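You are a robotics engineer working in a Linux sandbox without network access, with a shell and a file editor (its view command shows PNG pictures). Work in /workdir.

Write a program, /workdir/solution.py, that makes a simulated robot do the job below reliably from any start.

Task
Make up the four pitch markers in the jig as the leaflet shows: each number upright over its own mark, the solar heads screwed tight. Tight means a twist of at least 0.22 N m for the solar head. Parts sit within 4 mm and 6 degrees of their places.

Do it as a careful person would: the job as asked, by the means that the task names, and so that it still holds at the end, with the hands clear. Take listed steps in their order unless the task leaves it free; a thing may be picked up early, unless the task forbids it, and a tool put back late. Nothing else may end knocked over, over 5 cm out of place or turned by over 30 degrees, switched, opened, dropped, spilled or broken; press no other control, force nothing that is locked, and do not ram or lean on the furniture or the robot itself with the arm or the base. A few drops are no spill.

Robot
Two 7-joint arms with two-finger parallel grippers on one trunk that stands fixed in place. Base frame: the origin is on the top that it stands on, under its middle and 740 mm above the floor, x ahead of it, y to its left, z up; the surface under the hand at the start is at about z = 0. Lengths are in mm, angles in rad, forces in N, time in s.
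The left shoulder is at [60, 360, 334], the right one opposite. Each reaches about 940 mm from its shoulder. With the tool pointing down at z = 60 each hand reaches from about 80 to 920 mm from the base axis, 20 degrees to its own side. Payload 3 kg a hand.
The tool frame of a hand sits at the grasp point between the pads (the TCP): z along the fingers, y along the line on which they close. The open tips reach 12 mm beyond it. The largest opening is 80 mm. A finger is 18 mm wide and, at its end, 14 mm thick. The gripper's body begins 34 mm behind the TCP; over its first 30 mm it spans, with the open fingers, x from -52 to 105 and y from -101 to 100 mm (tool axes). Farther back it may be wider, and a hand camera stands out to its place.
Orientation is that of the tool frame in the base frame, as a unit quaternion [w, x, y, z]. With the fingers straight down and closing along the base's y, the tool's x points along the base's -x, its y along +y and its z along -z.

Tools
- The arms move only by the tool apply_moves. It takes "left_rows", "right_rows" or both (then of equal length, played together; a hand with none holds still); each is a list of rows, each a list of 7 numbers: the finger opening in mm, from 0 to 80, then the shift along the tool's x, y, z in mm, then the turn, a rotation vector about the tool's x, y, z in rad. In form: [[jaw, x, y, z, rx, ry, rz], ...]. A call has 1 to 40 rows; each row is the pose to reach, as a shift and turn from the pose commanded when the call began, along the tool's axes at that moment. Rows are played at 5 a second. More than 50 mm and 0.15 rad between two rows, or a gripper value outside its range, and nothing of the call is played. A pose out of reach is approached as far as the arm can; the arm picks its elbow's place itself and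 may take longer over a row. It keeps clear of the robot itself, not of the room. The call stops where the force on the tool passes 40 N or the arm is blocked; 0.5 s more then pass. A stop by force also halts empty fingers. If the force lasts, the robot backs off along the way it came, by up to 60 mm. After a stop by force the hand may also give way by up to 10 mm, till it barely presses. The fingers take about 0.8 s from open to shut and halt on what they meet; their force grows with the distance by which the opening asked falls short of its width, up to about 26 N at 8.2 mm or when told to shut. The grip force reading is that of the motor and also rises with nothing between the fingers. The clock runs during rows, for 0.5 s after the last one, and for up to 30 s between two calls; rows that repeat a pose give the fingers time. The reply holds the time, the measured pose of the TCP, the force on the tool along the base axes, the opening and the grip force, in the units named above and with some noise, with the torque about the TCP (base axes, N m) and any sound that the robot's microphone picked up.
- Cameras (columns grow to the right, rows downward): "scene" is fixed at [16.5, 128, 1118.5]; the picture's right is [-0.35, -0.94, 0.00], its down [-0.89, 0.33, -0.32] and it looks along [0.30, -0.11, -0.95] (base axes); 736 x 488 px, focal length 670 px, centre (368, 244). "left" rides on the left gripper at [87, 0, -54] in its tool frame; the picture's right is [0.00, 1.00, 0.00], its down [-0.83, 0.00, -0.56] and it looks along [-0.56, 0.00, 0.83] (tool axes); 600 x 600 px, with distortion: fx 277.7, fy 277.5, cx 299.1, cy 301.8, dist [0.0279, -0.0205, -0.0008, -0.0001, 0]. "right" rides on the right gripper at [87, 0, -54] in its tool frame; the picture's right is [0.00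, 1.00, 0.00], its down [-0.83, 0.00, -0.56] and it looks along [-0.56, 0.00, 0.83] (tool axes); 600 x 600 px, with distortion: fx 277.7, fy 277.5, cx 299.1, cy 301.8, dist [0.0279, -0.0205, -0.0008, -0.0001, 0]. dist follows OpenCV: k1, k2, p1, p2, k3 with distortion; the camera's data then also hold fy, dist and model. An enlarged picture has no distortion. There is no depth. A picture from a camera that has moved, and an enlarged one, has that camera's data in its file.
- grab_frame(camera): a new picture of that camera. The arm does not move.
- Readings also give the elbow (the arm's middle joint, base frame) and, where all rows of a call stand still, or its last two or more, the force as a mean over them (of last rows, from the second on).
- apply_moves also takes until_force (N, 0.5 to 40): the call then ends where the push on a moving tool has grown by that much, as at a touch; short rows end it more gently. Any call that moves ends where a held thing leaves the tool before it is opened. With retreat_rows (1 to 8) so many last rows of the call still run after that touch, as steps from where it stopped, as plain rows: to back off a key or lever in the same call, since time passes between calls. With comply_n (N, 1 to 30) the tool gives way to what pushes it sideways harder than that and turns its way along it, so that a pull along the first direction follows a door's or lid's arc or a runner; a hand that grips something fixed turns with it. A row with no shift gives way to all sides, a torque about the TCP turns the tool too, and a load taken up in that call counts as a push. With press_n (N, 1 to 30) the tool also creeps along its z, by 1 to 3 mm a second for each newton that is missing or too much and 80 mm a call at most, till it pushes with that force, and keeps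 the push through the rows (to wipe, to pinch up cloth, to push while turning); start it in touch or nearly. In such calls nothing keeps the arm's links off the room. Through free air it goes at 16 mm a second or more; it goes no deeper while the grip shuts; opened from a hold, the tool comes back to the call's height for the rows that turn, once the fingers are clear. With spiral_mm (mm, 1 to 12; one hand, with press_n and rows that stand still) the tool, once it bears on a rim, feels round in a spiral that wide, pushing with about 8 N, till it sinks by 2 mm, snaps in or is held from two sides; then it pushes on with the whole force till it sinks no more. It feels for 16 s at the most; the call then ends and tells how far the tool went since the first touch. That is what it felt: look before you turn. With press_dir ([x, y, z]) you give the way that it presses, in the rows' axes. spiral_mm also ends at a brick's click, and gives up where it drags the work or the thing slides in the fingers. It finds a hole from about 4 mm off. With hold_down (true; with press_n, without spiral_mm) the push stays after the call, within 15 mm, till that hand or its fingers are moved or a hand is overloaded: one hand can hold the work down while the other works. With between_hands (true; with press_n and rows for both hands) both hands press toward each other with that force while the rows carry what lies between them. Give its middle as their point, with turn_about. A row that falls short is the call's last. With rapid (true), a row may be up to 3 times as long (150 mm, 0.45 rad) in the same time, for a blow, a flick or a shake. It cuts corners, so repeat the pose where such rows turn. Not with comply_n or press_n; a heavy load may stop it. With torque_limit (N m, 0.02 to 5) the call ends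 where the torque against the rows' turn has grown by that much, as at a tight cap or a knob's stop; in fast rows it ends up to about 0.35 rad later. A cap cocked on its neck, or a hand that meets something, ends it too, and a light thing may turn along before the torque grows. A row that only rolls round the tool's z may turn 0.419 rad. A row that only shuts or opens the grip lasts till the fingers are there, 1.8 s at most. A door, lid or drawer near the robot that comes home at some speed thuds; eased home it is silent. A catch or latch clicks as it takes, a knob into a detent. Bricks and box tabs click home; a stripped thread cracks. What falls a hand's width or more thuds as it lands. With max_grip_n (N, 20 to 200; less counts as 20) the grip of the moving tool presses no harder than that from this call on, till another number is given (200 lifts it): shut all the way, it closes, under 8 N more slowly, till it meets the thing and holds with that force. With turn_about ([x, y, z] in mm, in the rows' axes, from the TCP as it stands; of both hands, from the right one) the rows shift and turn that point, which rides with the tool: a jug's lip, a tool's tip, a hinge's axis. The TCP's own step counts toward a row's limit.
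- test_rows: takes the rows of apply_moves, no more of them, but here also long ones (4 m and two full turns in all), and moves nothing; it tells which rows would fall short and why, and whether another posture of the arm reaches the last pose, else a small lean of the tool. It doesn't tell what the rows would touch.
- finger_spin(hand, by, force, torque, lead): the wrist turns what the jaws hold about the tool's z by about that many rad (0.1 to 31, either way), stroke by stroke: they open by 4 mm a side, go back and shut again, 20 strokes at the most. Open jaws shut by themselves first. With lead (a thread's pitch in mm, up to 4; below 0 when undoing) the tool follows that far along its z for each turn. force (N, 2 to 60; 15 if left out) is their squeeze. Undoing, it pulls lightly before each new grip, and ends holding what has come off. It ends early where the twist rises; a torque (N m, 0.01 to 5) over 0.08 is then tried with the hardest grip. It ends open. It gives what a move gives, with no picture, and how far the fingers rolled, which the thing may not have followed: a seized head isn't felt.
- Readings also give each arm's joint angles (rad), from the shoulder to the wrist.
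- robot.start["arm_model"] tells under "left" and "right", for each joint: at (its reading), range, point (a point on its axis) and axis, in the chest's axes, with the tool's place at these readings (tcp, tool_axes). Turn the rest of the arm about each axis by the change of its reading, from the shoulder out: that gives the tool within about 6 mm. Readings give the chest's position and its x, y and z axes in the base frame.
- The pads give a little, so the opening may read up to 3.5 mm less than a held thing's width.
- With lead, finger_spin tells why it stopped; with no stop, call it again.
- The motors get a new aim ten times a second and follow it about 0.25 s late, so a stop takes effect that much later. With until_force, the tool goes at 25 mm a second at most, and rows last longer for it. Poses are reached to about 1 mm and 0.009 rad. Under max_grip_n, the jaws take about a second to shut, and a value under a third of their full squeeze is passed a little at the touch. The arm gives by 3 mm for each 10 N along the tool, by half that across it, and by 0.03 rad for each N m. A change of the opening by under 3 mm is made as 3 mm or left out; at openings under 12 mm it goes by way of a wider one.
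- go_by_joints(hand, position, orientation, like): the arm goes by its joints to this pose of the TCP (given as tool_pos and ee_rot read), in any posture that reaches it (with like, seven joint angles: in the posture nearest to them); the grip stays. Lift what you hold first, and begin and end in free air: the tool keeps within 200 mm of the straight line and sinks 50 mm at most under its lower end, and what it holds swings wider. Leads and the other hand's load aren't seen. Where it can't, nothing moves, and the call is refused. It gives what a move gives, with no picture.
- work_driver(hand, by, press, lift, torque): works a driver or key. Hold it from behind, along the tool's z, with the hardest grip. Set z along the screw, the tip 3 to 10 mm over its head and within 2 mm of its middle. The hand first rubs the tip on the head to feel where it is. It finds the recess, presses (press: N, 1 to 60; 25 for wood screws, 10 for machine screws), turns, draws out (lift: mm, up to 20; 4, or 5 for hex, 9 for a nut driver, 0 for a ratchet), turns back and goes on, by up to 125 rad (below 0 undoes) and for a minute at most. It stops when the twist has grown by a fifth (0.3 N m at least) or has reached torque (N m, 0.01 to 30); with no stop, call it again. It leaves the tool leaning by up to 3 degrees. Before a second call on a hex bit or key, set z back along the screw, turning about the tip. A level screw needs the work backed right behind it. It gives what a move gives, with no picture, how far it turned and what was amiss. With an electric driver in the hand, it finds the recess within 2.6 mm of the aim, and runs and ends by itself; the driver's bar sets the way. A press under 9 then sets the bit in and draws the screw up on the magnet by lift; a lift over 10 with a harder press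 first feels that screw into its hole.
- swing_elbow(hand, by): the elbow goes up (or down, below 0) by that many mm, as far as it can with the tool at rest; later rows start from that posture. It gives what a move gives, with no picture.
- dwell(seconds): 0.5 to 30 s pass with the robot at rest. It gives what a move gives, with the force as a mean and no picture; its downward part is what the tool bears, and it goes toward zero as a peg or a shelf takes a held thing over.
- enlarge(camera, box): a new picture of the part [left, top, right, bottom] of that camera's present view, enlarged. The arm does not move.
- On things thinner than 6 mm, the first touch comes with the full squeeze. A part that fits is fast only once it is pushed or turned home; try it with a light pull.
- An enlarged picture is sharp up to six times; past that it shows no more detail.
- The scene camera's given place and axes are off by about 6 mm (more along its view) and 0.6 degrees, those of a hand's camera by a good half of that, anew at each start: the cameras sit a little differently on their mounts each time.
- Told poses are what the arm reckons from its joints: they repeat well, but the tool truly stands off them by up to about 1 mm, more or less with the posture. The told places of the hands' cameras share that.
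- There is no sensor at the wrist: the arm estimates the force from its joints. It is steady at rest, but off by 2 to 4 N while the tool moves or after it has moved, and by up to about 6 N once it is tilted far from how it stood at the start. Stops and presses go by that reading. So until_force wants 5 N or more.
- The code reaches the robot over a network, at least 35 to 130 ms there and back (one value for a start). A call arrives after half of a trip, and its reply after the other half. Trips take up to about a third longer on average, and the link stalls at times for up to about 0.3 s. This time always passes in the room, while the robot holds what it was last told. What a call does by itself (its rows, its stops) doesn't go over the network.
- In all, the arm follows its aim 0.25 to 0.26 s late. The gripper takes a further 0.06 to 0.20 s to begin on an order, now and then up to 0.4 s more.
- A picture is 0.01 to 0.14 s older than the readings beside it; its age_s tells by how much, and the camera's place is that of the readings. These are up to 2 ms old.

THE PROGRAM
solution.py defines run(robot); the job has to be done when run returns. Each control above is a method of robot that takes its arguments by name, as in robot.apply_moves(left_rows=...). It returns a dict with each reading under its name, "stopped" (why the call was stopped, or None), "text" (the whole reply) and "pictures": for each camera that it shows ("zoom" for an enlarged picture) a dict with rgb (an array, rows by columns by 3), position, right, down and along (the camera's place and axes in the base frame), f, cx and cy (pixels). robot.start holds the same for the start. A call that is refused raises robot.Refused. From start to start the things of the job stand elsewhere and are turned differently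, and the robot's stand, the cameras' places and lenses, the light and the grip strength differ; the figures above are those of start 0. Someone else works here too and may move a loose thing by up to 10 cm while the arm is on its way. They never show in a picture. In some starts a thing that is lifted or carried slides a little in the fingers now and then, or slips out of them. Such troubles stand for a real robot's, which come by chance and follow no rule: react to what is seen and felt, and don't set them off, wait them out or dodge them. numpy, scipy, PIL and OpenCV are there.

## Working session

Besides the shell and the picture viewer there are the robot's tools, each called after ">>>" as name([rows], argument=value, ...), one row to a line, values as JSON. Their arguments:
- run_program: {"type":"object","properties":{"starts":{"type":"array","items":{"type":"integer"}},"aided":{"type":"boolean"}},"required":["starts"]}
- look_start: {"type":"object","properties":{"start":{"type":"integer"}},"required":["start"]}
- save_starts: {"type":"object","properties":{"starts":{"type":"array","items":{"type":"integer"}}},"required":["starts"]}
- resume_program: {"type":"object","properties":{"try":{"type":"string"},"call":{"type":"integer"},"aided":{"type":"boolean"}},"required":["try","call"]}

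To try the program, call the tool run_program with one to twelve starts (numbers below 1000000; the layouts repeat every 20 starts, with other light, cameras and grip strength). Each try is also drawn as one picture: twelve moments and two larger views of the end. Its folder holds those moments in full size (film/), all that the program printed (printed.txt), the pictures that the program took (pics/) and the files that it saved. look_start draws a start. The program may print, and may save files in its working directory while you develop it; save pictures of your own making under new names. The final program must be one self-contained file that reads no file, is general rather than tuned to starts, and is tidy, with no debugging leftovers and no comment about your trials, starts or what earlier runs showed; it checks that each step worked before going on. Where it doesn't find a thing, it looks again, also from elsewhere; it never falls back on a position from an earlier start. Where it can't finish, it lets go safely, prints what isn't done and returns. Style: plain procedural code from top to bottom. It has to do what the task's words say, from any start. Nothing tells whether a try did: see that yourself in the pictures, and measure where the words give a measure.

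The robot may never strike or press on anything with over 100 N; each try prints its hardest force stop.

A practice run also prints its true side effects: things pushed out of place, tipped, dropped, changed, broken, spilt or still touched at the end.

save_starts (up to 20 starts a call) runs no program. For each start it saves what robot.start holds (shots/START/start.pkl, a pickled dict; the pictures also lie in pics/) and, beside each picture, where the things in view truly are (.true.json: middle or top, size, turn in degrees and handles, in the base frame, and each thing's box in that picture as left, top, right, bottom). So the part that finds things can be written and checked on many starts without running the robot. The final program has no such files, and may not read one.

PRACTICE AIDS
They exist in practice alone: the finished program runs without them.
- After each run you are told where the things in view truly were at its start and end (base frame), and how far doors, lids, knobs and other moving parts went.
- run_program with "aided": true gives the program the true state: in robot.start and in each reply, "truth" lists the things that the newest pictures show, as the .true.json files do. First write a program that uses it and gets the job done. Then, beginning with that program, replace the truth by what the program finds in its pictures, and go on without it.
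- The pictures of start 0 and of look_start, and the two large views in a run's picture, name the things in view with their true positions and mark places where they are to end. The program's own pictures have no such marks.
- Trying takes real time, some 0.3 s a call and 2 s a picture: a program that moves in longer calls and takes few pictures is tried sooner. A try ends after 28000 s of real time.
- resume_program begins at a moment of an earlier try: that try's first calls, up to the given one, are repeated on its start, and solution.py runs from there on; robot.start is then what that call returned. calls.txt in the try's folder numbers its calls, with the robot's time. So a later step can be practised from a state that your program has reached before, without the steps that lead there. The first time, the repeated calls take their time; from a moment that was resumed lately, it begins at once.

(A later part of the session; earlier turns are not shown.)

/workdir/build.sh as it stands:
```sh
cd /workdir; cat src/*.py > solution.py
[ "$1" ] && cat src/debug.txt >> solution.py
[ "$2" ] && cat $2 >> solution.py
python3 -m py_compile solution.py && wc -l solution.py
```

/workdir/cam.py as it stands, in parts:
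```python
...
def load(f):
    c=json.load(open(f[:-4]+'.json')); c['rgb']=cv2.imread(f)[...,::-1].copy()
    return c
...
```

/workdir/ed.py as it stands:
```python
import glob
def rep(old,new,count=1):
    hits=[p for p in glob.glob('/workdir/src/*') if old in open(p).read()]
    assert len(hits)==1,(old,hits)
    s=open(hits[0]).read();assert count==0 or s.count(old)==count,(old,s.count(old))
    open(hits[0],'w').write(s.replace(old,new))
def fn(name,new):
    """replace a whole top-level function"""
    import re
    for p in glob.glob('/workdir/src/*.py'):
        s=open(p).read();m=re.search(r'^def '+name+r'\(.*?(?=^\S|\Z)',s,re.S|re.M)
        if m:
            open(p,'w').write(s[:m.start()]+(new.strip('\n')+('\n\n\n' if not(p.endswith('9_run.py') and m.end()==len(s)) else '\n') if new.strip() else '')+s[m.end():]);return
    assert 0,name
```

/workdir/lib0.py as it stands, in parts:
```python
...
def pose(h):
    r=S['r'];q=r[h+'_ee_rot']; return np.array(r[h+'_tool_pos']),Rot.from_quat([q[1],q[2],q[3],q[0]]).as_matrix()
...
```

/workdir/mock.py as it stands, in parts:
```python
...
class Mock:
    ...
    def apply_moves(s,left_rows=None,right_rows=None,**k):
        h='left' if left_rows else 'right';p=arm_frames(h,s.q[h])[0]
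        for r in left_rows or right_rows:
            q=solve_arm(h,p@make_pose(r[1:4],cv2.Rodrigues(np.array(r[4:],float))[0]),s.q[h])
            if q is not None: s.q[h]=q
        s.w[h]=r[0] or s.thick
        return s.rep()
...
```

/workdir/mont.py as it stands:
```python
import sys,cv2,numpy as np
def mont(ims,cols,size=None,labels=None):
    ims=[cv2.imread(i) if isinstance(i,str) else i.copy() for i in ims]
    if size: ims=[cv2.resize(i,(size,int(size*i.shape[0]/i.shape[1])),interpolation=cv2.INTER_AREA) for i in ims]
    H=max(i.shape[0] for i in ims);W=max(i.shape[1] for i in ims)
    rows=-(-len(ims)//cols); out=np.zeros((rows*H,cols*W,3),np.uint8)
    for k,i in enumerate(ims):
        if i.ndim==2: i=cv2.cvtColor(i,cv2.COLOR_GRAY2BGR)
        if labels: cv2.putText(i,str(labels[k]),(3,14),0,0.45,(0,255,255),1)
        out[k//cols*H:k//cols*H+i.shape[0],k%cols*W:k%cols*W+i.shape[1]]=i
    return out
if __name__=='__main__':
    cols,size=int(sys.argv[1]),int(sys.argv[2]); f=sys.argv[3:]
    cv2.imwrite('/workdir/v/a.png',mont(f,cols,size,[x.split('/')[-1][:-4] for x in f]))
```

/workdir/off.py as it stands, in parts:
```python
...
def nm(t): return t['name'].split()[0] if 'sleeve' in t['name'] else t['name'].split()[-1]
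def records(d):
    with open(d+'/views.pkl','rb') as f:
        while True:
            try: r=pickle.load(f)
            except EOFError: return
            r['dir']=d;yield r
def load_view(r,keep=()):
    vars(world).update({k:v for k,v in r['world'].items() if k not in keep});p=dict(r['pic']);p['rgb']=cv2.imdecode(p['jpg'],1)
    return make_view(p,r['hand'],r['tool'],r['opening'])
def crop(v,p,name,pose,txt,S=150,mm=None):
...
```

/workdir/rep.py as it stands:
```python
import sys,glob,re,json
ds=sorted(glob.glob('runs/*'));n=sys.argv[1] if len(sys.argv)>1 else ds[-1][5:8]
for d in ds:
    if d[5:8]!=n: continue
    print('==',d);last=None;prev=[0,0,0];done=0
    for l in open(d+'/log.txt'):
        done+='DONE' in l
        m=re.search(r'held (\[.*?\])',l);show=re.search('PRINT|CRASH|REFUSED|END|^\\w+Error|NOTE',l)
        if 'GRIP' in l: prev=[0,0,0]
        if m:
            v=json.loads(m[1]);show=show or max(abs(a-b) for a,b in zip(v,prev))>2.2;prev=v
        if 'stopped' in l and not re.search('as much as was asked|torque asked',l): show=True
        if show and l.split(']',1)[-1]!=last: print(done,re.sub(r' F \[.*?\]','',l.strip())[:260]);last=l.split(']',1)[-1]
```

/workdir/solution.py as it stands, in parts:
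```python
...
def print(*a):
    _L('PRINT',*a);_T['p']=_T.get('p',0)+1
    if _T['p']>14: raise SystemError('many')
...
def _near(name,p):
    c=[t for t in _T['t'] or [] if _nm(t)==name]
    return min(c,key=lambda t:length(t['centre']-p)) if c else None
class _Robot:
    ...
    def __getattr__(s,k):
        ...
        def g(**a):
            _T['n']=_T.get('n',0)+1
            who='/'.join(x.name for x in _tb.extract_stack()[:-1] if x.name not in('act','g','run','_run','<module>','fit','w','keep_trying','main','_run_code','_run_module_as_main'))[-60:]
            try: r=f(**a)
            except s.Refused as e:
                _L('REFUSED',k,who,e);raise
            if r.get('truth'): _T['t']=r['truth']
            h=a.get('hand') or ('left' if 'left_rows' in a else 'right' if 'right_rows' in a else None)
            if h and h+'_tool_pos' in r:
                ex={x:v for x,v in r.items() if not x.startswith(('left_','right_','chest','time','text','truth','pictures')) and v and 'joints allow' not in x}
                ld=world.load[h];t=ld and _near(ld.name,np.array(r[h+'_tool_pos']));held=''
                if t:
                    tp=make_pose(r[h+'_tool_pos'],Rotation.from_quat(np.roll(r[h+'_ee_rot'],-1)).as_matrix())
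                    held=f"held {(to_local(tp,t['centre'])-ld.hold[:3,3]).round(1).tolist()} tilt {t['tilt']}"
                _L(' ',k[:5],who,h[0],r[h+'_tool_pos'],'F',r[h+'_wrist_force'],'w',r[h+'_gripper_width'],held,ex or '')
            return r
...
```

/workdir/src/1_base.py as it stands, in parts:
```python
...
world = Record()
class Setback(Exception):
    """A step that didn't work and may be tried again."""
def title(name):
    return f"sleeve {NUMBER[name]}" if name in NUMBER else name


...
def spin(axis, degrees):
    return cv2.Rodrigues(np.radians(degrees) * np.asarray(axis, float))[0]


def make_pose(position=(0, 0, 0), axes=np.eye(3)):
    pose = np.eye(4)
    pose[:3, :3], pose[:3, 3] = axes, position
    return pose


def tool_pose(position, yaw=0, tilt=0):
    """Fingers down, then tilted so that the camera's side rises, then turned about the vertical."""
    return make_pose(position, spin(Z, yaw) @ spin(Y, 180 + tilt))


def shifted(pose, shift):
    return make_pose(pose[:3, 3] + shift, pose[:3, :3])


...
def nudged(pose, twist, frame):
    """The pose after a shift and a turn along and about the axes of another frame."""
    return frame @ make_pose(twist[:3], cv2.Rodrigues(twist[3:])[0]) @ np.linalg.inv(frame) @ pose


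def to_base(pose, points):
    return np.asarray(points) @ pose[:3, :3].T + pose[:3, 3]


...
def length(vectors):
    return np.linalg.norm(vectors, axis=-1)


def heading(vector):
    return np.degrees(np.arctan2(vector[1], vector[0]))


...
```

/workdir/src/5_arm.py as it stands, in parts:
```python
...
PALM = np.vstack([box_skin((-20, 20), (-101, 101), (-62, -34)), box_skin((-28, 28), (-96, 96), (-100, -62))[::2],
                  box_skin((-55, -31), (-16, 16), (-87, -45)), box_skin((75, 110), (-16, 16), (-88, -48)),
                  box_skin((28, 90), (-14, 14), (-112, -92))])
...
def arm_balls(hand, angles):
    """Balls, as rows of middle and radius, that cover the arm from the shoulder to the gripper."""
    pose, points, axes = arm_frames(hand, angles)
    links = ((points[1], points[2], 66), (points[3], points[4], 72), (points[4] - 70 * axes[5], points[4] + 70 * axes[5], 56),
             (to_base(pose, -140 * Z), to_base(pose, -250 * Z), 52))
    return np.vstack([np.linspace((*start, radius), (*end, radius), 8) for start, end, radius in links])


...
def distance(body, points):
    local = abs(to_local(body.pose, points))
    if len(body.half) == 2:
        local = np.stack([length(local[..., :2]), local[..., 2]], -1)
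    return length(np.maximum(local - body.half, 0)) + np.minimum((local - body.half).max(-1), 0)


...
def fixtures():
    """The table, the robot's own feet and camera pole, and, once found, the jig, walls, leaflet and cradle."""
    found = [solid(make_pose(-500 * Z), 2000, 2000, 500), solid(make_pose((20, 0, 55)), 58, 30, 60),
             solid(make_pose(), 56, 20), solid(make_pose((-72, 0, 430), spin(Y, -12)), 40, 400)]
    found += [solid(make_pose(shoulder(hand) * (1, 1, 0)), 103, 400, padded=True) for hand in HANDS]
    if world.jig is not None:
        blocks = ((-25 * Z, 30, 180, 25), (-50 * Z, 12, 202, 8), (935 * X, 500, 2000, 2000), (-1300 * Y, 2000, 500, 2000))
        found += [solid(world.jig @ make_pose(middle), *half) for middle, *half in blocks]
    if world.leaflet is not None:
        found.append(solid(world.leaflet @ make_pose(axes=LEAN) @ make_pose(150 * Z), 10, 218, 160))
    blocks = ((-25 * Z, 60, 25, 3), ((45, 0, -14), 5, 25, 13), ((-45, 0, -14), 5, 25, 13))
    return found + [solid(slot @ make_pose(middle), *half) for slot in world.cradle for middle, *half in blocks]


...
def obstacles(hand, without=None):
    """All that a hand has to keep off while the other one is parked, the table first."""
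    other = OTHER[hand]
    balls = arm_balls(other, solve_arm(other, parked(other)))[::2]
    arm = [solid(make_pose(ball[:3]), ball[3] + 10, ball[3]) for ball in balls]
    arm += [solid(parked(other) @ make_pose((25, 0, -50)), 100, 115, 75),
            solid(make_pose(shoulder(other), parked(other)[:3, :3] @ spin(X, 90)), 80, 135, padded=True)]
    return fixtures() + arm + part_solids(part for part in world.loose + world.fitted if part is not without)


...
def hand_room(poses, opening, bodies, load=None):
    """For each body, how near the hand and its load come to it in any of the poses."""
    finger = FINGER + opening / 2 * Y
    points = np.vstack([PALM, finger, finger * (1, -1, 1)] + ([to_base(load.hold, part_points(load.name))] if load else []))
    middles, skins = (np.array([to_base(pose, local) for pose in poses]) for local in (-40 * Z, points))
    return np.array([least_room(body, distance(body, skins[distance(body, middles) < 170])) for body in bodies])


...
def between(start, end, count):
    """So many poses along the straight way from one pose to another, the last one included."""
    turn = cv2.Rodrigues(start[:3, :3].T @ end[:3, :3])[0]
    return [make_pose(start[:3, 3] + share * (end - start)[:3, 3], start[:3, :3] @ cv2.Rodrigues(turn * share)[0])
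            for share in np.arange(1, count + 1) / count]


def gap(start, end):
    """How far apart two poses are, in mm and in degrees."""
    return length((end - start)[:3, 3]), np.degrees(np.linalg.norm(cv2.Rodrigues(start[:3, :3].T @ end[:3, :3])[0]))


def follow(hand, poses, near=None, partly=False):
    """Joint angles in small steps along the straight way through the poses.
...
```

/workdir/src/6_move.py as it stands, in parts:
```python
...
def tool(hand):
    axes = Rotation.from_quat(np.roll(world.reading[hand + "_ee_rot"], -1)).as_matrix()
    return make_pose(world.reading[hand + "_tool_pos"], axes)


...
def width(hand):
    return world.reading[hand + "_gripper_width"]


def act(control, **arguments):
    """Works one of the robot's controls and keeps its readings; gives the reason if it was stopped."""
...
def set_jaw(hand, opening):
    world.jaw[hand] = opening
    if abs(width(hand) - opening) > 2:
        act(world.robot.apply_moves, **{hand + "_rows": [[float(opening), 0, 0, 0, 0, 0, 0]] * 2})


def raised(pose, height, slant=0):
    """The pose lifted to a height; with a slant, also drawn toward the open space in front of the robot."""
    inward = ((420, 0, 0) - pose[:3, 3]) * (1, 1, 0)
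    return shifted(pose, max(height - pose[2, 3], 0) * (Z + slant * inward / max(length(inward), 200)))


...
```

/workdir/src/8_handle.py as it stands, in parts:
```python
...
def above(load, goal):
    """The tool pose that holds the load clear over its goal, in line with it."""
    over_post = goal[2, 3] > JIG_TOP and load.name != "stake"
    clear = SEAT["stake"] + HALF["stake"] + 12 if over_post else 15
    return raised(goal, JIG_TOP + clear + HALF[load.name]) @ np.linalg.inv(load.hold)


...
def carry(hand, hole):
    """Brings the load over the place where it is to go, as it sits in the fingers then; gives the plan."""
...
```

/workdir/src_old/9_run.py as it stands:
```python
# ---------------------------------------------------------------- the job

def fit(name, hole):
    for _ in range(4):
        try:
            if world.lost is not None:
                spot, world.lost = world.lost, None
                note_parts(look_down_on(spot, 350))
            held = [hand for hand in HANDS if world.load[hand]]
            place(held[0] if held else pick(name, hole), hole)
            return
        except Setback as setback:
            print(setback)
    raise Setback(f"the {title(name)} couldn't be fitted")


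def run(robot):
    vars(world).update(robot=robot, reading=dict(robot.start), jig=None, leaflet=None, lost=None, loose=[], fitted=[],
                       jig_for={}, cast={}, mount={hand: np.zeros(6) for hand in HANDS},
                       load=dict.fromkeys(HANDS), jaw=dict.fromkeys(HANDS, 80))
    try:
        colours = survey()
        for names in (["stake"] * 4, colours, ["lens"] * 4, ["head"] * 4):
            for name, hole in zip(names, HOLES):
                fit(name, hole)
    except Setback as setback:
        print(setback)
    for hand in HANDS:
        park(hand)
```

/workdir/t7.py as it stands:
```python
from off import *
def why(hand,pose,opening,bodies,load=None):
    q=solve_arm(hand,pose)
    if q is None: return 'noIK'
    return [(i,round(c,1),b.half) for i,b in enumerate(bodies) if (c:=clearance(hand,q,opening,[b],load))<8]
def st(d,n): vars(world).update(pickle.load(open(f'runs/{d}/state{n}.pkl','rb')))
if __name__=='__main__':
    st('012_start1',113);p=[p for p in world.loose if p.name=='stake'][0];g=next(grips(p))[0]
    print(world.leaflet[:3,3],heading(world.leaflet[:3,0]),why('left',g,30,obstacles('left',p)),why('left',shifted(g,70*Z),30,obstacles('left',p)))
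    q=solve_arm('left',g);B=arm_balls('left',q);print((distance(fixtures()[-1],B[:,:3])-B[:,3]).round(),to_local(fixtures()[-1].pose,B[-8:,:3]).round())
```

```bash
cd /workdir && grep "^left" runs/020_start7/printed.txt | cut -c1-260
```

```text
left -22 180 every row is in reach
left -22  180:ok 195:ok 210:ok 225:ok 240:ok 255:ok 270:ok
left -15 180 left hand would fall short: row 2, 3 (row 2: the arm would meet the robot's body; short by 12.0 mm and 0.0 rad; no clear posture reaches the last pose from here; it does with the tool turned by [-0.244, 0.0, 0.07] rad about the base axes)
left -15  180:0 195:ok 210:ok 225:ok 240:ok 255:ok 270:ok
left -7.5 210 left hand would fall short: row 2 (row 2: the arm would meet the robot's body; short by 8.0 mm and 0.0 rad; no clear posture reaches the last pose from here; it does with the tool turned by [-0.227, -0.122, 0.035] rad about the base axes)
left -7.5 270 left hand would fall short: row 2, 3 (row 2: the arm would meet the other arm; short by 8.0 mm and 0.0 rad; no clear posture reaches the last pose from here; it does with the tool turned by [0.0, 0.262, -0.035] rad about the base axes)
left -7.5  180:0 195:ok 210:0 225:ok 240:ok 255:ok 270:0
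left 0  180:0 195:0 210:0 225:0 240:0 255:0 270:0
left 7.5  0:0 15:0 30:0 45:0 60:0 75:0 90:0
left 15 60 left hand would fall short: row 3 (row 3: the arm would meet the other arm; short by 69.0 mm and 0.0 rad; no clear posture reaches the last pose from here; it does with the tool turned by [-0.454, 0.262, 0.0] rad about the base axes)
left 15  0:0 15:0 30:0 45:0 60:0 75:0 90:0
left 30  0:ok 15:0 30:0 45:0 60:0 75:0 90:ok
```

```bash
cd /workdir && export OMP_NUM_THREADS=1 && cat > t17.py <<'E'
from off import *
from t7 import st
st('019_start7',51)
p=np.array([166,-250,26.5]);B=obstacles('left');base,sh=B[5],B[40]
for l in open('runs/020_start7/printed.txt'):
    m=re.match(r'left (\S+)  (.*)',l)
    if m and float(m[1])in(-15,-7.5,0,30):
        for e in m[2].split():
            yaw,res=e.split(':');pose=tool_pose(p,float(yaw),float(m[1]));q=follow('left',[pose,shifted(pose,70*Z)])
            if not q: continue
            d=distance(base,to_base(pose,PALM));b=np.vstack([arm_balls('left',a)[7:] for a in q])
            print(m[1],yaw,res,'palm',d.min().round(),PALM[d.argmin()].round(),'balls',(distance(base,b[:,:3])-b[:,3]).min().round(),'sh',(distance(sh,b[:,:3])-b[:,3]).min().round())
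E
python3 t17.py
```

```text
-15 180 0 palm -7.0 [-20. 101. -34.] balls 0.0 sh -32.0
-15 195 ok palm 6.0 [-55.  16. -45.] balls 5.0 sh -27.0
-15 210 ok palm 6.0 [-55.  16. -45.] balls 10.0 sh -22.0
-15 225 ok palm 8.0 [-55.   0. -45.] balls 15.0 sh -16.0
-15 240 ok palm 6.0 [-55. -16. -45.] balls 21.0 sh -10.0
-15 255 ok palm 6.0 [-55. -16. -45.] balls 30.0 sh -2.0
-15 270 ok palm -4.0 [-28. -96. -62.] balls 26.0 sh -5.0
-7.5 180 0 palm -15.0 [-28.  96. -62.] balls 10.0 sh -34.0
-7.5 195 ok palm 0.0 [-55.  16. -45.] balls 14.0 sh -29.0
-7.5 210 0 palm -1.0 [-55.  16. -45.] balls 16.0 sh -26.0
-7.5 225 ok palm 1.0 [-55.   0. -45.] balls 16.0 sh -23.0
-7.5 240 ok palm -1.0 [-55. -16. -45.] balls 16.0 sh -23.0
-7.5 255 ok palm -0.0 [-55. -16. -45.] balls 14.0 sh -23.0
-7.5 270 0 palm -12.0 [-28. -96. -62.] balls 11.0 sh -25.0
0 180 0 palm -24.0 [ -28.   96. -100.] balls -2.0 sh -47.0
0 195 0 palm -5.0 [-55.  16. -87.] balls -2.0 sh -47.0
0 210 0 palm -8.0 [-55.  16. -52.] balls -2.0 sh -47.0
0 225 0 palm -5.0 [-55.   0. -87.] balls -2.0 sh -47.0
0 240 0 palm -7.0 [-55. -16. -87.] balls -2.0 sh -47.0
0 255 0 palm -5.0 [-55. -16. -52.] balls -2.0 sh -47.0
0 270 0 palm -20.0 [ -28.  -96. -100.] balls -2.0 sh -47.0
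30 0 ok palm -3.0 [110. -16. -48.] balls 8.0 sh -33.0
30 15 0 palm -16.0 [110. -16. -48.] balls 15.0 sh -23.0
30 30 0 palm -23.0 [110. -16. -48.] balls 17.0 sh -20.0
30 45 0 palm -21.0 [110.   0. -48.] balls 14.0 sh -20.0
```

```bash
cd /workdir && cat > e6.py <<'E'
from ed import *
rep("spin(X, 90)), 80, 135, padded=True)","spin(X, 90)), 62, 118, padded=True)")
rep("103, 400, padded","102.5, 400, padded")
E
python3 e6.py; ./build.sh debug
```

```text
1437 solution.py
```

>>> run_program(starts=[27], aided=true)

```text
start 27: the program ran to its end; ended at 256 s after 163 calls; force stops 0; side effects: wm stake3 is still touched; picture: runs/021_start27/film.png
truly, at the start (base frame, mm): marker stake middle [404.0, 290.0, 28.0], turned -102.0 degrees; green number sleeve middle [71.0, 170.0, 25.0], turned 42.0 degrees; marker lens middle [166.0, -250.0, 14.0], turned -160.0 degrees; marker stake middle [394.0, 241.0, 28.0], turned -102.0 degrees; blue number sleeve middle [175.0, 172.0, 25.0], turned 175.0 degrees; marker lens middle [249.0, -371.0, 14.0], turned -64.0 degrees; marker stake middle [384.0, 192.0, 28.0], turned -102.0 degrees; red number sleeve middle [101.0, 53.0, 25.0], turned -111.0 degrees; marker lens middle [412.0, -65.0, 14.0], turned 158.0 degrees; marker stake middle [374.0, 143.0, 28.0], turned -102.0 degrees; yellow number sleeve middle [424.0, 9.0, 25.0], turned -62.0 degrees; marker lens middle [365.0, -532.0, 14.0], turned -177.0 degrees; solar head middle [36.0, -209.0, 9.0], turned 65.0 degrees; solar head middle [330.0, -362.0, 9.0], turned -174.0 degrees; solar head middle [437.0, -306.0, 9.0], turned -4.0 degrees; solar head middle [416.0, -146.0, 9.0], turned -155.0 degrees
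truly, at the end (base frame, mm): marker stake middle [404.0, 290.0, 28.0], turned -102.0 degrees; green number sleeve middle [71.0, 170.0, 25.0], turned 42.0 degrees; marker lens middle [166.0, -250.0, 14.0], turned -160.0 degrees; marker stake middle [394.0, 241.0, 28.0], turned -102.0 degrees; blue number sleeve middle [175.0, 172.0, 25.0], turned 175.0 degrees; marker lens middle [249.0, -371.0, 14.0], turned -64.0 degrees; marker stake middle [384.0, 192.0, 28.0], turned -102.0 degrees; red number sleeve middle [101.0, 53.0, 25.0], turned -111.0 degrees; marker lens middle [412.0, -65.0, 14.0], turned 158.0 degrees; marker stake middle [275.0, 66.0, 134.0], turned 77.0 degrees; marker lens middle [365.0, -532.0, 14.0], turned -177.0 degrees; solar head middle [36.0, -209.0, 9.0], turned 65.0 degrees; solar head middle [330.0, -362.0, 9.0], turned -174.0 degrees; solar head middle [437.0, -306.0, 9.0], turned -4.0 degrees; solar head middle [416.0, -146.0, 9.0], turned -155.0 degrees; stake cradle middle [388.0, 217.0, 14.0], turned -102.0 degrees
CRASH
```

```bash
cd /workdir && python3 rep.py; d=$(ls -d runs/* | tail -1); grep -E "DONE" $d/log.txt | tail -5; grep -A32 "STEP head 135" $d/log.txt | tail -19 | cut -c1-230
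```

```text
== runs/021_start27
0 [69 141s] PRINT the stake doesn't go home
0 [163 256s] PRINT not done: the stake of marker 1 from the left
0 [163 256s] CRASH Traceback (most recent call last):
0 SystemError: many
0 [163 256s] END 61.97
```

```bash
cd /workdir && d=$(ls -d runs/* | tail -1); grep -E "CAL" $d/log.txt; grep -B1 -A22 "STEP stake 135" $d/log.txt | head -24 | cut -c1-250; grep SEE $d/log.txt | head -4 | cut -c1-300
```

```text
[34 48s] CAL right 6 [2.07, -2.55, -6.78] [0.05, 0.21, 0.07] [273.95, -69.9, 49.85] 0.03 0.49
[55 79s] CAL left 6 [0.02, 3.7, 0.1] [-0.19, -0.07, 0.17] [273.1, -69.39, 49.84] 0.02 0.49
[55 79s]   SEE yellow:0.99/1.4 red:0.90/3.4 green:0.88/6.5 blue:0.82/5.9 head:0.95/1.9 lens:0.90/0.6 stake:0.66/4.5 stake:0.65/3.6 stake:0.63/5.4 stake:0.56/6.9
[55 79s] STEP stake 135
[55 79s] GRIP stake [372.88, 146.38, 28.0] [0.98, -0.21, -0.0] ('left', -12, 0.5, 30, 11.0) 4.63
[56 79s]   go_by pick/approach/travel/go_to l [395.8, 141.3, 100.4] F [2.0, -1.2, 0.3] w 80.0  
[58 115s]   SEE stake:0.91/0.8 stake:0.88/0.6 stake:0.87/0.8 stake:0.80/0.7
[58 115s] GRIP stake [373.36, 143.45, 28.0] [0.98, -0.19, -0.0] ('left', -11, 0.5, 30, 9.9) 4.64
[59 115s]   apply pick/arrive/glide l [395.9, 139.3, 62.1] F [1.8, -0.3, 4.2] w 29.8  
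[60 122s]   apply pick/arrive/glide l [396.6, 139.0, 30.0] F [0.9, 0.7, 1.7] w 29.8  
[61 124s]   apply pick/set_jaw l [396.6, 139.0, 29.9] F [1.0, 0.6, 1.7] w 15.0  
[62 126s]   apply pick/arrive/glide l [395.8, 138.4, 80.7] F [1.0, 0.4, 1.1] w 15.0 held [-0.2, 0.2, -0.5] tilt 90 
[63 127s]   apply put/carry/travel/go_to/glide l [394.5, 139.6, 200.5] F [0.0, 0.0, 1.9] w 15.0 held [-0.9, 0.1, 0.1] tilt 90 
[64 129s]   go_by put/carry/travel/go_to l [274.6, 65.2, 199.5] F [2.9, -0.4, 0.9] w 14.6 held [0.9, -0.5, 0.2] tilt 0 
[65 134s]   apply put/carry/travel/go_to/arrive/glide l [275.1, 65.3, 159.7] F [0.0, 0.2, 2.3] w 14.6 held [0.8, 0.4, 0.7] tilt 0 
[68 136s]   apply put/glide l [275.6, 65.2, 130.5] F [1.0, -0.8, 2.3] w 14.6 held [0.9, 0.3, 0.2] tilt 0 {'stopped': "stopped in row 10 (left hand): the force on the tool changed by as much as was asked; the commanded pose now lies on the row's line,
[69 139s]   apply put/glide l [274.5, 65.3, 159.6] F [1.9, 0.6, 0.3] w 14.6 held [1.0, -0.4, 0.1] tilt 0 
[69 141s] PRINT the stake doesn't go home
[69 141s] STEP stake 135
[70 141s]   apply put/carry/travel/go_to/glide l [273.9, 65.6, 199.9] F [1.3, -1.3, 1.0] w 14.6 held [0.3, -0.0, 0.1] tilt 0 
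[71 142s]   go_by put/carry/travel/go_to l [273.9, 65.5, 199.9] F [1.3, -1.2, 1.0] w 14.6 held [0.2, -0.2, 0.1] tilt 0 
[72 143s]   apply put/carry/travel/go_to/arrive/glide l [275.5, 65.1, 159.6] F [-0.6, -0.3, 0.1] w 14.6 held [1.1, 0.2, 0.1] tilt 0 
[75 145s]   apply put/glide l [275.3, 64.9, 130.6] F [1.1, -0.5, 4.3] w 14.6 held [1.2, -0.0, -0.1] tilt 0 {'stopped': "stopped in row 9 (left hand): the force on the tool changed by as much as was asked; the commanded pose now lies on the row's line
[76 148s]   apply put/glide l [274.8, 65.9, 159.3] F [1.3, -0.8, 0.8] w 14.6 held [0.5, 0.1, 0.4] tilt 1 
[76 149s] PRINT the stake doesn't go home
[76 149s] STEP stake 135
[55 79s]   SEE yellow:0.97/2.0 red:0.94/2.3 green:0.76/1.3 blue:0.72/2.5 head:0.94/1.7 stake:0.85/0.8 lens:0.81/3.1 stake:0.78/1.1 stake:0.74/1.1 stake:0.71/1.1 head:0.61@-26,-83FALSE
[55 79s]   SEE red:0.96/0.8 yellow:0.95/0.9 head:0.95/0.6 lens:0.85/0.4 lens:0.94/1.3 head:0.94/0.2 head:0.94/0.4 lens:0.92/1.6 head:0.89/1.1 lens:0.78/0.7 stake:0.68/1.2
[55 79s]   SEE yellow:0.97/0.7 green:0.88/0.7 red:0.85/1.6 blue:0.78/1.7 lens:0.99/2.2 head:0.98/1.7 head:0.97/0.6 head:0.96/1.5 head:0.95/1.2 stake:0.91/1.2 stake:0.90/0.9 stake:0.88/1.2 stake:0.86/1.0 lens:0.83/2.6 lens:0.74/1.8
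[55 79s]   SEE red:0.94/0.0 green:0.92/0.5 yellow:0.89/0.2 blue:0.87/0.7 head:0.98/0.6 head:0.97/0.8 head:0.96/1.3 lens:0.95/1.0 lens:0.91/0.4 lens:0.89/0.7 stake:0.83/0.3 stake:0.79/1.2 stake:0.73/0.6 head:0.73/1.7 stake:0.69/0.6
```

```bash
cd /workdir && export OMP_NUM_THREADS=1 && cat > t15.py <<'E'
from off import *
ims=[]
rs=[r for r in records('runs/021_start27') if r['step']]
for r in rs[:8]:
    t=min((t for t in r['truth'] if nm(t)=='stake'),key=lambda t:length(t['centre']-r['tool'][:3,3]));print(r['n'],t['yaw'],t['tilt'],round(heading(r['tool'][:3,1]),1),r['opening'])
for r in rs[:2]+rs[-1:]:
    v=load_view(r);ld=world.load[r['hand']];p=r['tool']@ld.hold if ld else None
    ims.append(crop(v,p[:3,3] if ld else np.array([374,143,28.]),'stake',p,'',400,75))
cv2.imwrite('v/a.png',np.hstack(ims))
E
python3 t15.py
```

```text
58 -102.0 90 78.0 80.0
67 82.0 0 -89.9 14.6
74 82.0 0 -89.6 14.6
81 82.0 0 -89.6 14.6
88 82.0 1 -89.7 14.6
95 81.0 1 -90.4 14.6
102 82.0 1 -89.9 14.6
109 82.0 2 -89.8 14.6
```

View /workdir/v/a.png

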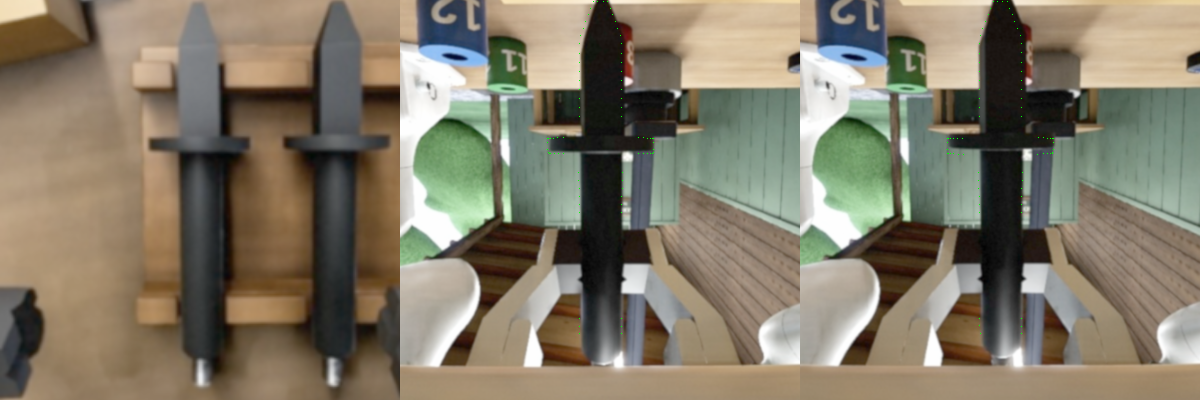

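```bash
cd /workdir && cat > x0.py <<'E'
def begin(robot,d,n,k):
    vars(world).update(_pk.load(open(f'/workdir/runs/{d}/state{n}.pkl','rb')))
    robot=_Robot(robot);world.robot=robot;world.reading.update(robot.start);world.view=None
    robot.start=_pk.load(open(f'/workdir/shots/{k}/start.pkl','rb'));return robot
P=_bi.print
E
cat x0.py > x1.py; cat >> x1.py <<'E'
def run(robot):
    robot=begin(robot,'021_start27',69,7);h='left'
    def show(tag,r):
        world.reading.update(r);t=_near('stake',tool(h)[:3,3]);P(tag,r['time_s'],r[h+'_tool_pos'],round(heading(tool(h)[:3,1]),1),r[h+'_wrist_force'],r[h+'_torque'],width(h),t['centre'],t['yaw'],t['tilt'],str(r['stopped'])[:150])
    down=-tool(h)[2,:3]
    show('press',robot.apply_moves(left_rows=[[0,0,0,0,0,0,0]]*8,press_n=12,press_dir=down.tolist()))
    for a,b in((0,-12),(0,24)):
        show('turn',robot.apply_moves(left_rows=[[0,0,0,0,*(-down*np.radians(x))] for x in np.linspace(a,b,abs(b))],press_n=6,press_dir=down.tolist()))
E
./build.sh debug x1.py
```

```text
1450 solution.py
```

>>> resume_program(try="021_start27", call=68, aided=true)

```text
start 27: the program ran to its end; ended at 150 s after 3 calls; force stops 0; side effects: wm stake3 is still touched; picture: runs/022_start27/film.png
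truly, at the start (base frame, mm): marker stake middle [404.0, 290.0, 28.0], turned -102.0 degrees; green number sleeve middle [71.0, 170.0, 25.0], turned 42.0 degrees; marker lens middle [166.0, -250.0, 14.0], turned -160.0 degrees; marker stake middle [394.0, 241.0, 28.0], turned -102.0 degrees; blue number sleeve middle [175.0, 172.0, 25.0], turned 175.0 degrees; marker lens middle [249.0, -371.0, 14.0], turned -64.0 degrees; marker stake middle [384.0, 192.0, 28.0], turned -102.0 degrees; red number sleeve middle [101.0, 53.0, 25.0], turned -111.0 degrees; marker lens middle [412.0, -65.0, 14.0], turned 158.0 degrees; marker stake middle [374.0, 143.0, 28.0], turned -102.0 degrees; yellow number sleeve middle [424.0, 9.0, 25.0], turned -62.0 degrees; marker lens middle [365.0, -532.0, 14.0], turned -177.0 degrees; solar head middle [36.0, -209.0, 9.0], turned 65.0 degrees; solar head middle [330.0, -362.0, 9.0], turned -174.0 degrees; solar head middle [437.0, -306.0, 9.0], turned -4.0 degrees; solar head middle [416.0, -146.0, 9.0], turned -155.0 degrees
truly, at the end (base frame, mm): marker stake middle [404.0, 290.0, 28.0], turned -102.0 degrees; green number sleeve middle [71.0, 170.0, 25.0], turned 42.0 degrees; marker lens middle [166.0, -250.0, 14.0], turned -160.0 degrees; marker stake middle [394.0, 241.0, 28.0], turned -102.0 degrees; blue number sleeve middle [175.0, 172.0, 25.0], turned 175.0 degrees; marker lens middle [249.0, -371.0, 14.0], turned -64.0 degrees; marker stake middle [384.0, 192.0, 28.0], turned -102.0 degrees; red number sleeve middle [101.0, 53.0, 25.0], turned -111.0 degrees; marker lens middle [412.0, -65.0, 14.0], turned 158.0 degrees; marker stake middle [274.0, 65.0, 100.0], turned 94.0 degrees; marker lens middle [365.0, -532.0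, 14.0], turned -177.0 degrees; solar head middle [36.0, -209.0, 9.0], turned 65.0 degrees; solar head middle [330.0, -362.0, 9.0], turned -174.0 degrees; solar head middle [437.0, -306.0, 9.0], turned -4.0 degrees; solar head middle [416.0, -146.0, 9.0], turned -155.0 degrees; stake cradle middle [388.0, 217.0, 14.0], turned -102.0 degrees
press 141.5 [275.5, 64.9, 130.3] -89.7 [0.3, -0.4, 11.9] [-0.38, -0.03, 0.15] 14.6 [274.0, 65.0, 106.0] 82.0 0 None
turn 144.5 [275.9, 64.6, 132.6] -101.5 [2.1, -4.7, 7.7] [-0.14, -0.01, -0.35] 14.8 [274.0, 65.0, 108.0] 72.0 0 None
turn 149.9 [275.1, 65.2, 124.3] -78.0 [1.8, -3.1, 4.1] [0.01, 0.19, -0.68] 14.8 [274.0, 65.0, 100.0] 94.0 1 None
```

```bash
cd /workdir && cat > e7.py <<'E'
from ed import *
fn('put','''
def press_down(hand, goal, **options):
    """Pushes lightly downward while the tool goes slowly to a pose."""
    start = tool(hand)
    rows = rows_for(hand, between(start, goal, 5) + [goal] * 3)
    act(world.robot.apply_moves, **rows, press_n=7, press_dir=(-start[2, :3]).tolist(), **options)


def feel_in(hand, plan):
    """For a load that has touched short of its seat: feels round for the hole, and twists a stake till it fits."""
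    load, bodies = world.load[hand], obstacles(hand)
    press_down(hand, tool(hand), spiral_mm=6)
    start = tool(hand)
    for turn in (5, 10, 15, 0, -5, -10, -15) if load.name == "stake" else ():
        if (tool(hand) - plan.release)[2, 3] < 28:
            break
        goal = nudged(start, np.radians([0, 0, 0, 0, 0, turn]), plan.goal)
        goal[2, 3] = tool(hand)[2, 3]
        if hand_room([goal, shifted(goal, -15 * Z)], width(hand), bodies).min() > 1:
            press_down(hand, goal)
    glide(hand, shifted(tool(hand), min((plan.release - tool(hand))[2, 3], 0) * Z), 4, until_force=8)


def put(hand, hole):
    """Lowers the load into its marker, or else onto the table, and lets go."""
    load, plan = world.load[hand], carry(hand, hole)
    home = plan.release[2, 3] + (7 if load.name == "head" or plan.rank else 3)
    glide(hand, plan.release, 4, until_force=8)
    if tool(hand)[2, 3] > home and not plan.rank:
        feel_in(hand, plan)
    if tool(hand)[2, 3] > home:
        glide(hand, raised(tool(hand), above(load, plan.goal)[2, 3]), 10)
        if load.name == "stake":
            load.hold = load.hold @ make_pose(axes=spin(Z, 30))
        raise Setback(f"the {title(load.name)} doesn't go home")
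    world.load[hand], world.last_seen = None, plan.goal[:3, 3]
    set_jaw(hand, load.opening)
    if plan.rank:
        world.upset.add(load.name)
        world.loose.append(Record(name=load.name, pose=plan.goal, view=None, read=True, score=1))
    glide(hand, tool(hand) @ make_pose(-50 * Z), 15)
    set_jaw(hand, 80)
''')
fn('glide','''
def rows_for(hand, poses):
    steps = np.linalg.inv(tool(hand)) @ np.array(poses)
    rows = [[world.jaw[hand], *step[:3, 3], *cv2.Rodrigues(step[:3, :3])[0][:, 0]] for step in steps]
    return {hand + "_rows": np.array(rows).tolist()}


def glide(hand, goal, step=30, **options):
    """Moves the tool straight to a pose, by step mm a row."""
    count = int(max(np.divide(gap(tool(hand), goal), (step, 7)))) + 1
    return act(world.robot.apply_moves, **rows_for(hand, between(tool(hand), goal, min(count, 39)) + [goal]), **options)
''')
rep('''tilt {t['tilt']}"''','''tilt {t['tilt']}/{np.degrees(np.arccos(min(1,(tp@ld.hold)[2,2]))):.0f} yaw {t['yaw']:.0f}"''')
rep("ex={x:v for x,v in r.items()","ex={x:(v[:90] if isinstance(v,str) else v) for x,v in r.items()")
E
python3 e7.py; ./build.sh debug
```

```text
1467 solution.py
```

>>> run_program(starts=[27], aided=true)

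```text
start 27: the program ran to its end; ended at 707 s after 343 calls; force stops 0; side effects: none; picture: runs/023_start27/film.png
truly, at the start (base frame, mm): marker stake middle [404.0, 290.0, 28.0], turned -102.0 degrees; green number sleeve middle [71.0, 170.0, 25.0], turned 42.0 degrees; marker lens middle [166.0, -250.0, 14.0], turned -160.0 degrees; marker stake middle [394.0, 241.0, 28.0], turned -102.0 degrees; blue number sleeve middle [175.0, 172.0, 25.0], turned 175.0 degrees; marker lens middle [249.0, -371.0, 14.0], turned -64.0 degrees; marker stake middle [384.0, 192.0, 28.0], turned -102.0 degrees; red number sleeve middle [101.0, 53.0, 25.0], turned -111.0 degrees; marker lens middle [412.0, -65.0, 14.0], turned 158.0 degrees; marker stake middle [374.0, 143.0, 28.0], turned -102.0 degrees; yellow number sleeve middle [424.0, 9.0, 25.0], turned -62.0 degrees; marker lens middle [365.0, -532.0, 14.0], turned -177.0 degrees; solar head middle [36.0, -209.0, 9.0], turned 65.0 degrees; solar head middle [330.0, -362.0, 9.0], turned -174.0 degrees; solar head middle [437.0, -306.0, 9.0], turned -4.0 degrees; solar head middle [416.0, -146.0, 9.0], turned -155.0 degrees
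truly, at the end (base frame, mm): marker stake middle [274.0, -205.0, 73.0], turned 90.0 degrees; green number sleeve middle [274.0, 65.0, 80.0], turned 33.0 degrees; marker lens middle [166.0, -250.0, 14.0], turned -160.0 degrees; marker stake middle [274.0, -115.0, 73.0], turned 90.0 degrees; blue number sleeve middle [274.0, -25.0, 80.0], turned 150.0 degrees; marker lens middle [249.0, -371.0, 14.0], turned -64.0 degrees; marker stake middle [274.0, -25.0, 73.0], turned 0.0 degrees; red number sleeve middle [274.0, -115.0, 80.0], turned 155.0 degrees; marker lens middle [274.0, 65.0, 119.0], turned 179.0 degrees; marker stake middle [274.0, 65.0, 73.0], turned 90.0 degrees; yellow number sleeve middle [273.0, -205.0, 80.0], turned -87.0 degrees; marker lens middle [365.0, -532.0, 14.0], turned -177.0 degrees; solar head middle [36.0, -209.0, 9.0], turned 65.0 degrees; solar head middle [330.0, -362.0, 9.0], turned -174.0 degrees; solar head middle [437.0, -306.0, 9.0], turned -4.0 degrees; solar head middle [416.0, -146.0, 9.0], turned -155.0 degrees
CRASH
```

```bash
cd /workdir && python3 rep.py; d=$(ls -d runs/* | tail -1); grep feel_in $d/log.txt | head -12 | cut -c1-230;  grep -E "DONE" $d/log.txt | tail -5; grep -A32 "STEP head 135" $d/log.txt | tail -19 | cut -c1-230
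```

```text
== runs/023_start27
2 [116 239s]   apply put/feel_in/press_down l [273.7, -117.0, 121.0] w 14.8 held [-0.3, -0.4, -0.4] tilt 2/1 yaw 87 {'stopped': 'stopped in row 8 (left hand): it sank and bears again, or is held from two sides; the comm', 'the left tool went since the first touc
2 [118 250s] PRINT the stake doesn't go home
2 [137 291s]   apply put/feel_in/press_down l [275.2, -114.3, 132.2] w 14.6 held [-0.5, 0.3, -1.5] tilt 2/2 yaw 45 {'stopped': 'stopped in row 8 (left hand): it sank and bears again, or is held from two sides; the comm', 'the left tool went since the first touch
2 [139 300s] PRINT the stake doesn't go home
2 [146 307s]   apply put/feel_in/press_down l [271.6, -115.9, 129.5] w 14.6 held [-0.9, 0.7, -2.4] tilt 3/2 yaw 105 {'stopped': 'stopped in row 8 (left hand): it sank and bears again, or is held from two sides; the comm', 'the left tool went since the first touc
2 [154 330s] PRINT the stake doesn't go home
2 [161 337s]   apply put/feel_in/press_down l [271.3, -113.5, 129.2] w 14.6 held [-0.9, -0.1, -3.0] tilt 4/2 yaw 76 {'stopped': 'stopped in row 8 (left hand): it sank and bears again, or is held from two sides; the comm', 'the left tool went since the first touc
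2 [166 352s] PRINT the stake doesn't go home
2 [174 361s]   apply put/feel_in/press_down l [270.4, -112.5, 131.6] w 14.6 held [-0.7, -0.1, -2.5] tilt 4/1 yaw 45 {'stopped': 'stopped in row 8 (left hand): it sank and bears again, or is held from two sides; the comm', 'the left tool went since the first touc
2 [176 378s] PRINT the stake doesn't go home
2 [183 385s]   apply put/feel_in/press_down l [271.3, -115.1, 129.5] w 14.6 held [-0.7, 0.3, -2.8] tilt 3/1 yaw 105 {'stopped': 'stopped in row 8 (left hand): it sank and bears again, or is held from two sides; the comm', 'the left tool went since the first touc
2 [191 407s] PRINT the stake doesn't go home
2 [198 415s]   apply put/feel_in/press_down l [275.5, -116.1, 94.0] w 14.6 held [-2.3, -0.0, -1.1] tilt 0/1 yaw 86 {'stopped': 'stopped in row 8 (left hand): it sank and bears again, or is held from two sides; the comm', 'the left tool went since the first touch
9 [336 687s] REFUSED go_by_joints pick/approach/travel/go_to it found no way there; nothing moved
9 [336 687s] PRINT a move was refused: it found no way there; nothing moved
9 [337 687s] REFUSED go_by_joints pick/approach/travel/go_to it found no way there; nothing moved
9 [337 687s] PRINT a move was refused: it found no way there; nothing moved
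9 [338 687s] REFUSED go_by_joints pick/approach/travel/go_to it found no way there; nothing moved
9 [338 687s] PRINT a move was refused: it found no way there; nothing moved
9 [339 687s] REFUSED go_by_joints pick/approach/travel/go_to it found no way there; nothing moved
9 [339 687s] PRINT a move was refused: it found no way there; nothing moved
9 [340 687s] REFUSED go_by_joints pick/approach/travel/go_to it found no way there; nothing moved
9 [340 687s] PRINT a move was refused: it found no way there; nothing moved
9 [341 687s] REFUSED go_by_joints pick/approach/travel/go_to it found no way there; nothing moved
9 [341 687s] PRINT a move was refused: it found no way there; nothing moved
9 [342 687s] REFUSED go_by_joints pick/approach/travel/go_to it found no way there; nothing moved
9 [342 687s] PRINT a move was refused: it found no way there; nothing moved
9 [343 687s] REFUSED go_by_joints pick/approach/travel/go_to it found no way there; nothing moved
9 [343 687s] PRINT a move was refused: it found no way there; nothing moved
9 [343 687s] CRASH Traceback (most recent call last):
9 stopped = act(world.robot.go_by_joints, hand=hand, position=pose[:3, 3].tolist(),
9 SystemError: many
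9 [343 687s] END 133.71
[116 239s]   apply put/feel_in/press_down l [273.7, -117.0, 121.0] F [1.6, -0.6, 0.5] w 14.8 held [-0.3, -0.4, -0.4] tilt 2/1 yaw 87 {'stopped': 'stopped in row 8 (left hand): it sank and bears again, or is held from two sides; th
[117 246s]   apply put/feel_in/glide l [273.9, -116.7, 116.9] F [0.7, -0.7, -0.1] w 14.8 held [0.1, -0.1, -1.2] tilt 2/1 yaw 87 {'stopped': 'stopped in row 3 (left hand): the force on the tool changed by as much as was asked; the 
[126 258s]   apply put/feel_in/press_down l [271.2, -111.9, 127.9] F [-2.5, -1.8, 6.9] w 14.8 held [-0.4, 0.2, -2.5] tilt 5/1 yaw 81 {'the left tool went since the first touch': [-2.6, 4.3, -5.2]}
[127 276s]   apply put/feel_in/press_down l [271.1, -111.2, 125.0] F [-3.5, -4.0, 4.0] w 14.8 held [-0.2, 0.6, -2.6] tilt 5/1 yaw 86 
[128 278s]   apply put/feel_in/press_down l [271.0, -112.4, 118.0] F [-1.1, -4.0, 4.2] w 14.8 held [-0.2, 0.6, -2.6] tilt 5/0 yaw 92 
[129 280s]   apply put/feel_in/glide l [272.4, -112.7, 107.4] F [0.6, -8.0, -0.4] w 14.8 held [-0.9, 0.4, -2.5] tilt 4/0 yaw 90 {'stopped': 'stopped in row 5 (left hand): the force on the tool changed by as much as was asked; the 
[137 291s]   apply put/feel_in/press_down l [275.2, -114.3, 132.2] F [1.6, -1.3, 3.1] w 14.6 held [-0.5, 0.3, -1.5] tilt 2/2 yaw 45 {'stopped': 'stopped in row 8 (left hand): it sank and bears again, or is held from two sides; the
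[138 297s]   apply put/feel_in/glide l [275.2, -114.4, 132.2] F [1.6, -1.8, 2.1] w 14.6 held [-0.6, 0.2, -1.5] tilt 2/2 yaw 45 {'stopped': 'stopped in row 3 (left hand): the force on the tool changed by as much as was asked; the c
[146 307s]   apply put/feel_in/press_down l [271.6, -115.9, 129.5] F [-0.1, 0.2, 2.4] w 14.6 held [-0.9, 0.7, -2.4] tilt 3/2 yaw 105 {'stopped': 'stopped in row 8 (left hand): it sank and bears again, or is held from two sides; th
[147 313s]   apply put/feel_in/press_down l [272.2, -116.2, 130.5] F [0.2, -1.7, 8.1] w 14.6 held [-1.1, 0.4, -2.0] tilt 3/2 yaw 109 
[148 315s]   apply put/feel_in/press_down l [272.0, -116.1, 131.1] F [-0.8, 0.1, 7.4] w 14.6 held [-0.5, 0.2, -1.8] tilt 3/1 yaw 114 
[149 317s]   apply put/feel_in/press_down l [271.6, -116.0, 129.3] F [2.2, -1.9, 7.0] w 14.6 held [-1.1, 0.6, -2.4] tilt 3/1 yaw 104 
[250 526s] DONE green 135 ([1.0, -0.4, -0.3], 33.0, 0) [3.0]
[269 561s] DONE blue 45 ([1.0, -0.4, -0.1], 150.0, 0) [3.0, 0.0]
[291 602s] DONE red -45 ([0.9, -0.4, 0.2], 155.0, 0) [3.0, 0.0, 5.0]
[313 643s] DONE yellow -135 ([-0.2, -0.4, 0.4], -87.0, 0) [3.0, 0.0, 5.0, 3.0]
[333 679s] DONE lens 135 ([1.0, -0.3, -0.3], 179.0, 0) [3.0, 0.0, 5.0, 3.0]
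```

```bash
cd /workdir && d=$(ls -d runs/* | tail -1); grep -E "^\[(6[2-9]|10[2-9]|11[0-5]) " $d/log.txt | grep -v SEE | sed 's/{.*/STOP/' | cut -c1-170; grep -E "^\[(33[3-7]) " $d/log.txt | cut -c1-150
```

```text
[62 124s]   apply pick/set_jaw l [396.8, 138.6, 30.8] F [1.8, 0.8, 4.6] w 15.0  
[63 125s]   apply pick/arrive/glide l [395.6, 139.1, 80.2] F [0.0, -1.1, 1.2] w 15.0 held [-1.0, 0.7, -0.1] tilt 90/90 yaw -101 
[64 127s]   apply put/carry/travel/go_to/glide l [395.1, 138.3, 200.4] F [0.1, 0.2, 0.5] w 15.0 held [-0.3, 0.5, -0.5] tilt 90/90 yaw -101 
[65 129s]   go_by put/carry/travel/go_to l [275.6, 65.1, 200.0] F [0.8, -1.4, 0.3] w 15.0 held [0.1, 0.3, -0.3] tilt 0/0 yaw 90 
[66 134s]   apply put/carry/travel/go_to/arrive/glide l [275.5, 65.3, 159.7] F [1.8, -0.9, 1.5] w 15.0 held [-0.2, -0.5, -0.5] tilt 0/0 yaw 90 
[69 136s]   apply put/glide l [276.1, 65.3, 97.4] F [0.4, 1.0, 2.2] w 15.0 held [-0.2, 0.5, -0.9] tilt 0/0 yaw 90 
[102 210s]   go_by pick/approach/travel/go_to l [568.4, 347.1, 402.1] F [0.3, -1.2, 1.5] w 79.6  
[103 213s]   go_by pick/approach/travel/go_to l [414.8, 237.2, 100.3] F [0.4, -0.5, -0.4] w 79.6  
[105 216s] GRIP stake [393.35, 241.18, 28.0] [0.98, -0.2, -0.0] ('left', -11, 0.5, 30, 9.5) 3.0
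[106 216s]   apply pick/arrive/glide l [415.6, 236.9, 62.5] F [3.0, -1.2, 2.0] w 29.6  
[107 221s]   apply pick/arrive/glide l [416.4, 236.7, 29.8] F [2.2, -1.1, 1.6] w 29.6  
[108 223s]   apply pick/set_jaw l [416.4, 236.7, 29.9] F [2.9, -0.7, 2.5] w 15.0  
[109 225s]   apply pick/arrive/glide l [416.7, 236.3, 79.9] F [-0.2, 1.5, 1.6] w 15.0 held [-0.3, 0.5, -0.1] tilt 90/90 yaw -101 
[110 227s]   apply put/carry/travel/go_to/glide l [416.0, 236.4, 200.0] F [1.5, -0.7, 0.7] w 15.0 held [-1.0, 0.5, -0.3] tilt 90/90 yaw -101 
[111 229s]   go_by put/carry/travel/go_to l [274.2, -114.6, 200.0] F [-0.4, 0.1, 1.7] w 14.8 held [-0.6, 0.5, 0.1] tilt 1/0 yaw 84 
[112 234s]   apply put/carry/travel/go_to/arrive/glide l [275.9, -114.9, 159.6] F [0.5, -0.1, -0.1] w 14.8 held [0.1, 0.5, 0.0] tilt 1/1 yaw 84 
[115 236s]   apply put/glide l [275.9, -114.8, 128.8] F [0.4, -0.5, 0.9] w 14.8 held [-0.6, 0.4, -0.3] tilt 0/0 yaw 84 STOP
[333 679s] DONE lens 135 ([1.0, -0.3, -0.3], 179.0, 0) [3.0, 0.0, 5.0, 3.0]
[333 679s] STEP lens 45
[333 679s] GRIP lens [163.37, -249.32, 14.0] [0.0, 0.0, 1.0] ('left', -120, -0.26, 53.6, 5.0) 2.58
[334 679s]   go_by pick/approach/travel/go_to l [419.8, 300.6, 424.7] F [1.0, -0.8, 0.1] w 80.0  
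[335 685s]   go_by pick/approach/travel/go_to l [417.0, -20.5, 316.6] F [0.8, 1.0, 0.2] w 80.0  
[336 687s] REFUSED go_by_joints pick/approach/travel/go_to it found no way there; nothing moved
[336 687s] PRINT a move was refused: it found no way there; nothing moved
[336 687s] STEP lens 45
[336 687s] GRIP lens [163.37, -249.32, 14.0] [0.0, 0.0, 1.0] ('left', -120, -0.26, 53.6, 10.0) 2.59
[337 687s] REFUSED go_by_joints pick/approach/travel/go_to it found no way there; nothing moved
[337 687s] PRINT a move was refused: it found no way there; nothing moved
[337 687s] STEP lens 45
[337 687s] GRIP lens [163.37, -249.32, 14.0] [0.0, 0.0, 1.0] ('left', -120, -0.26, 53.6, 15.0) 2.59
```

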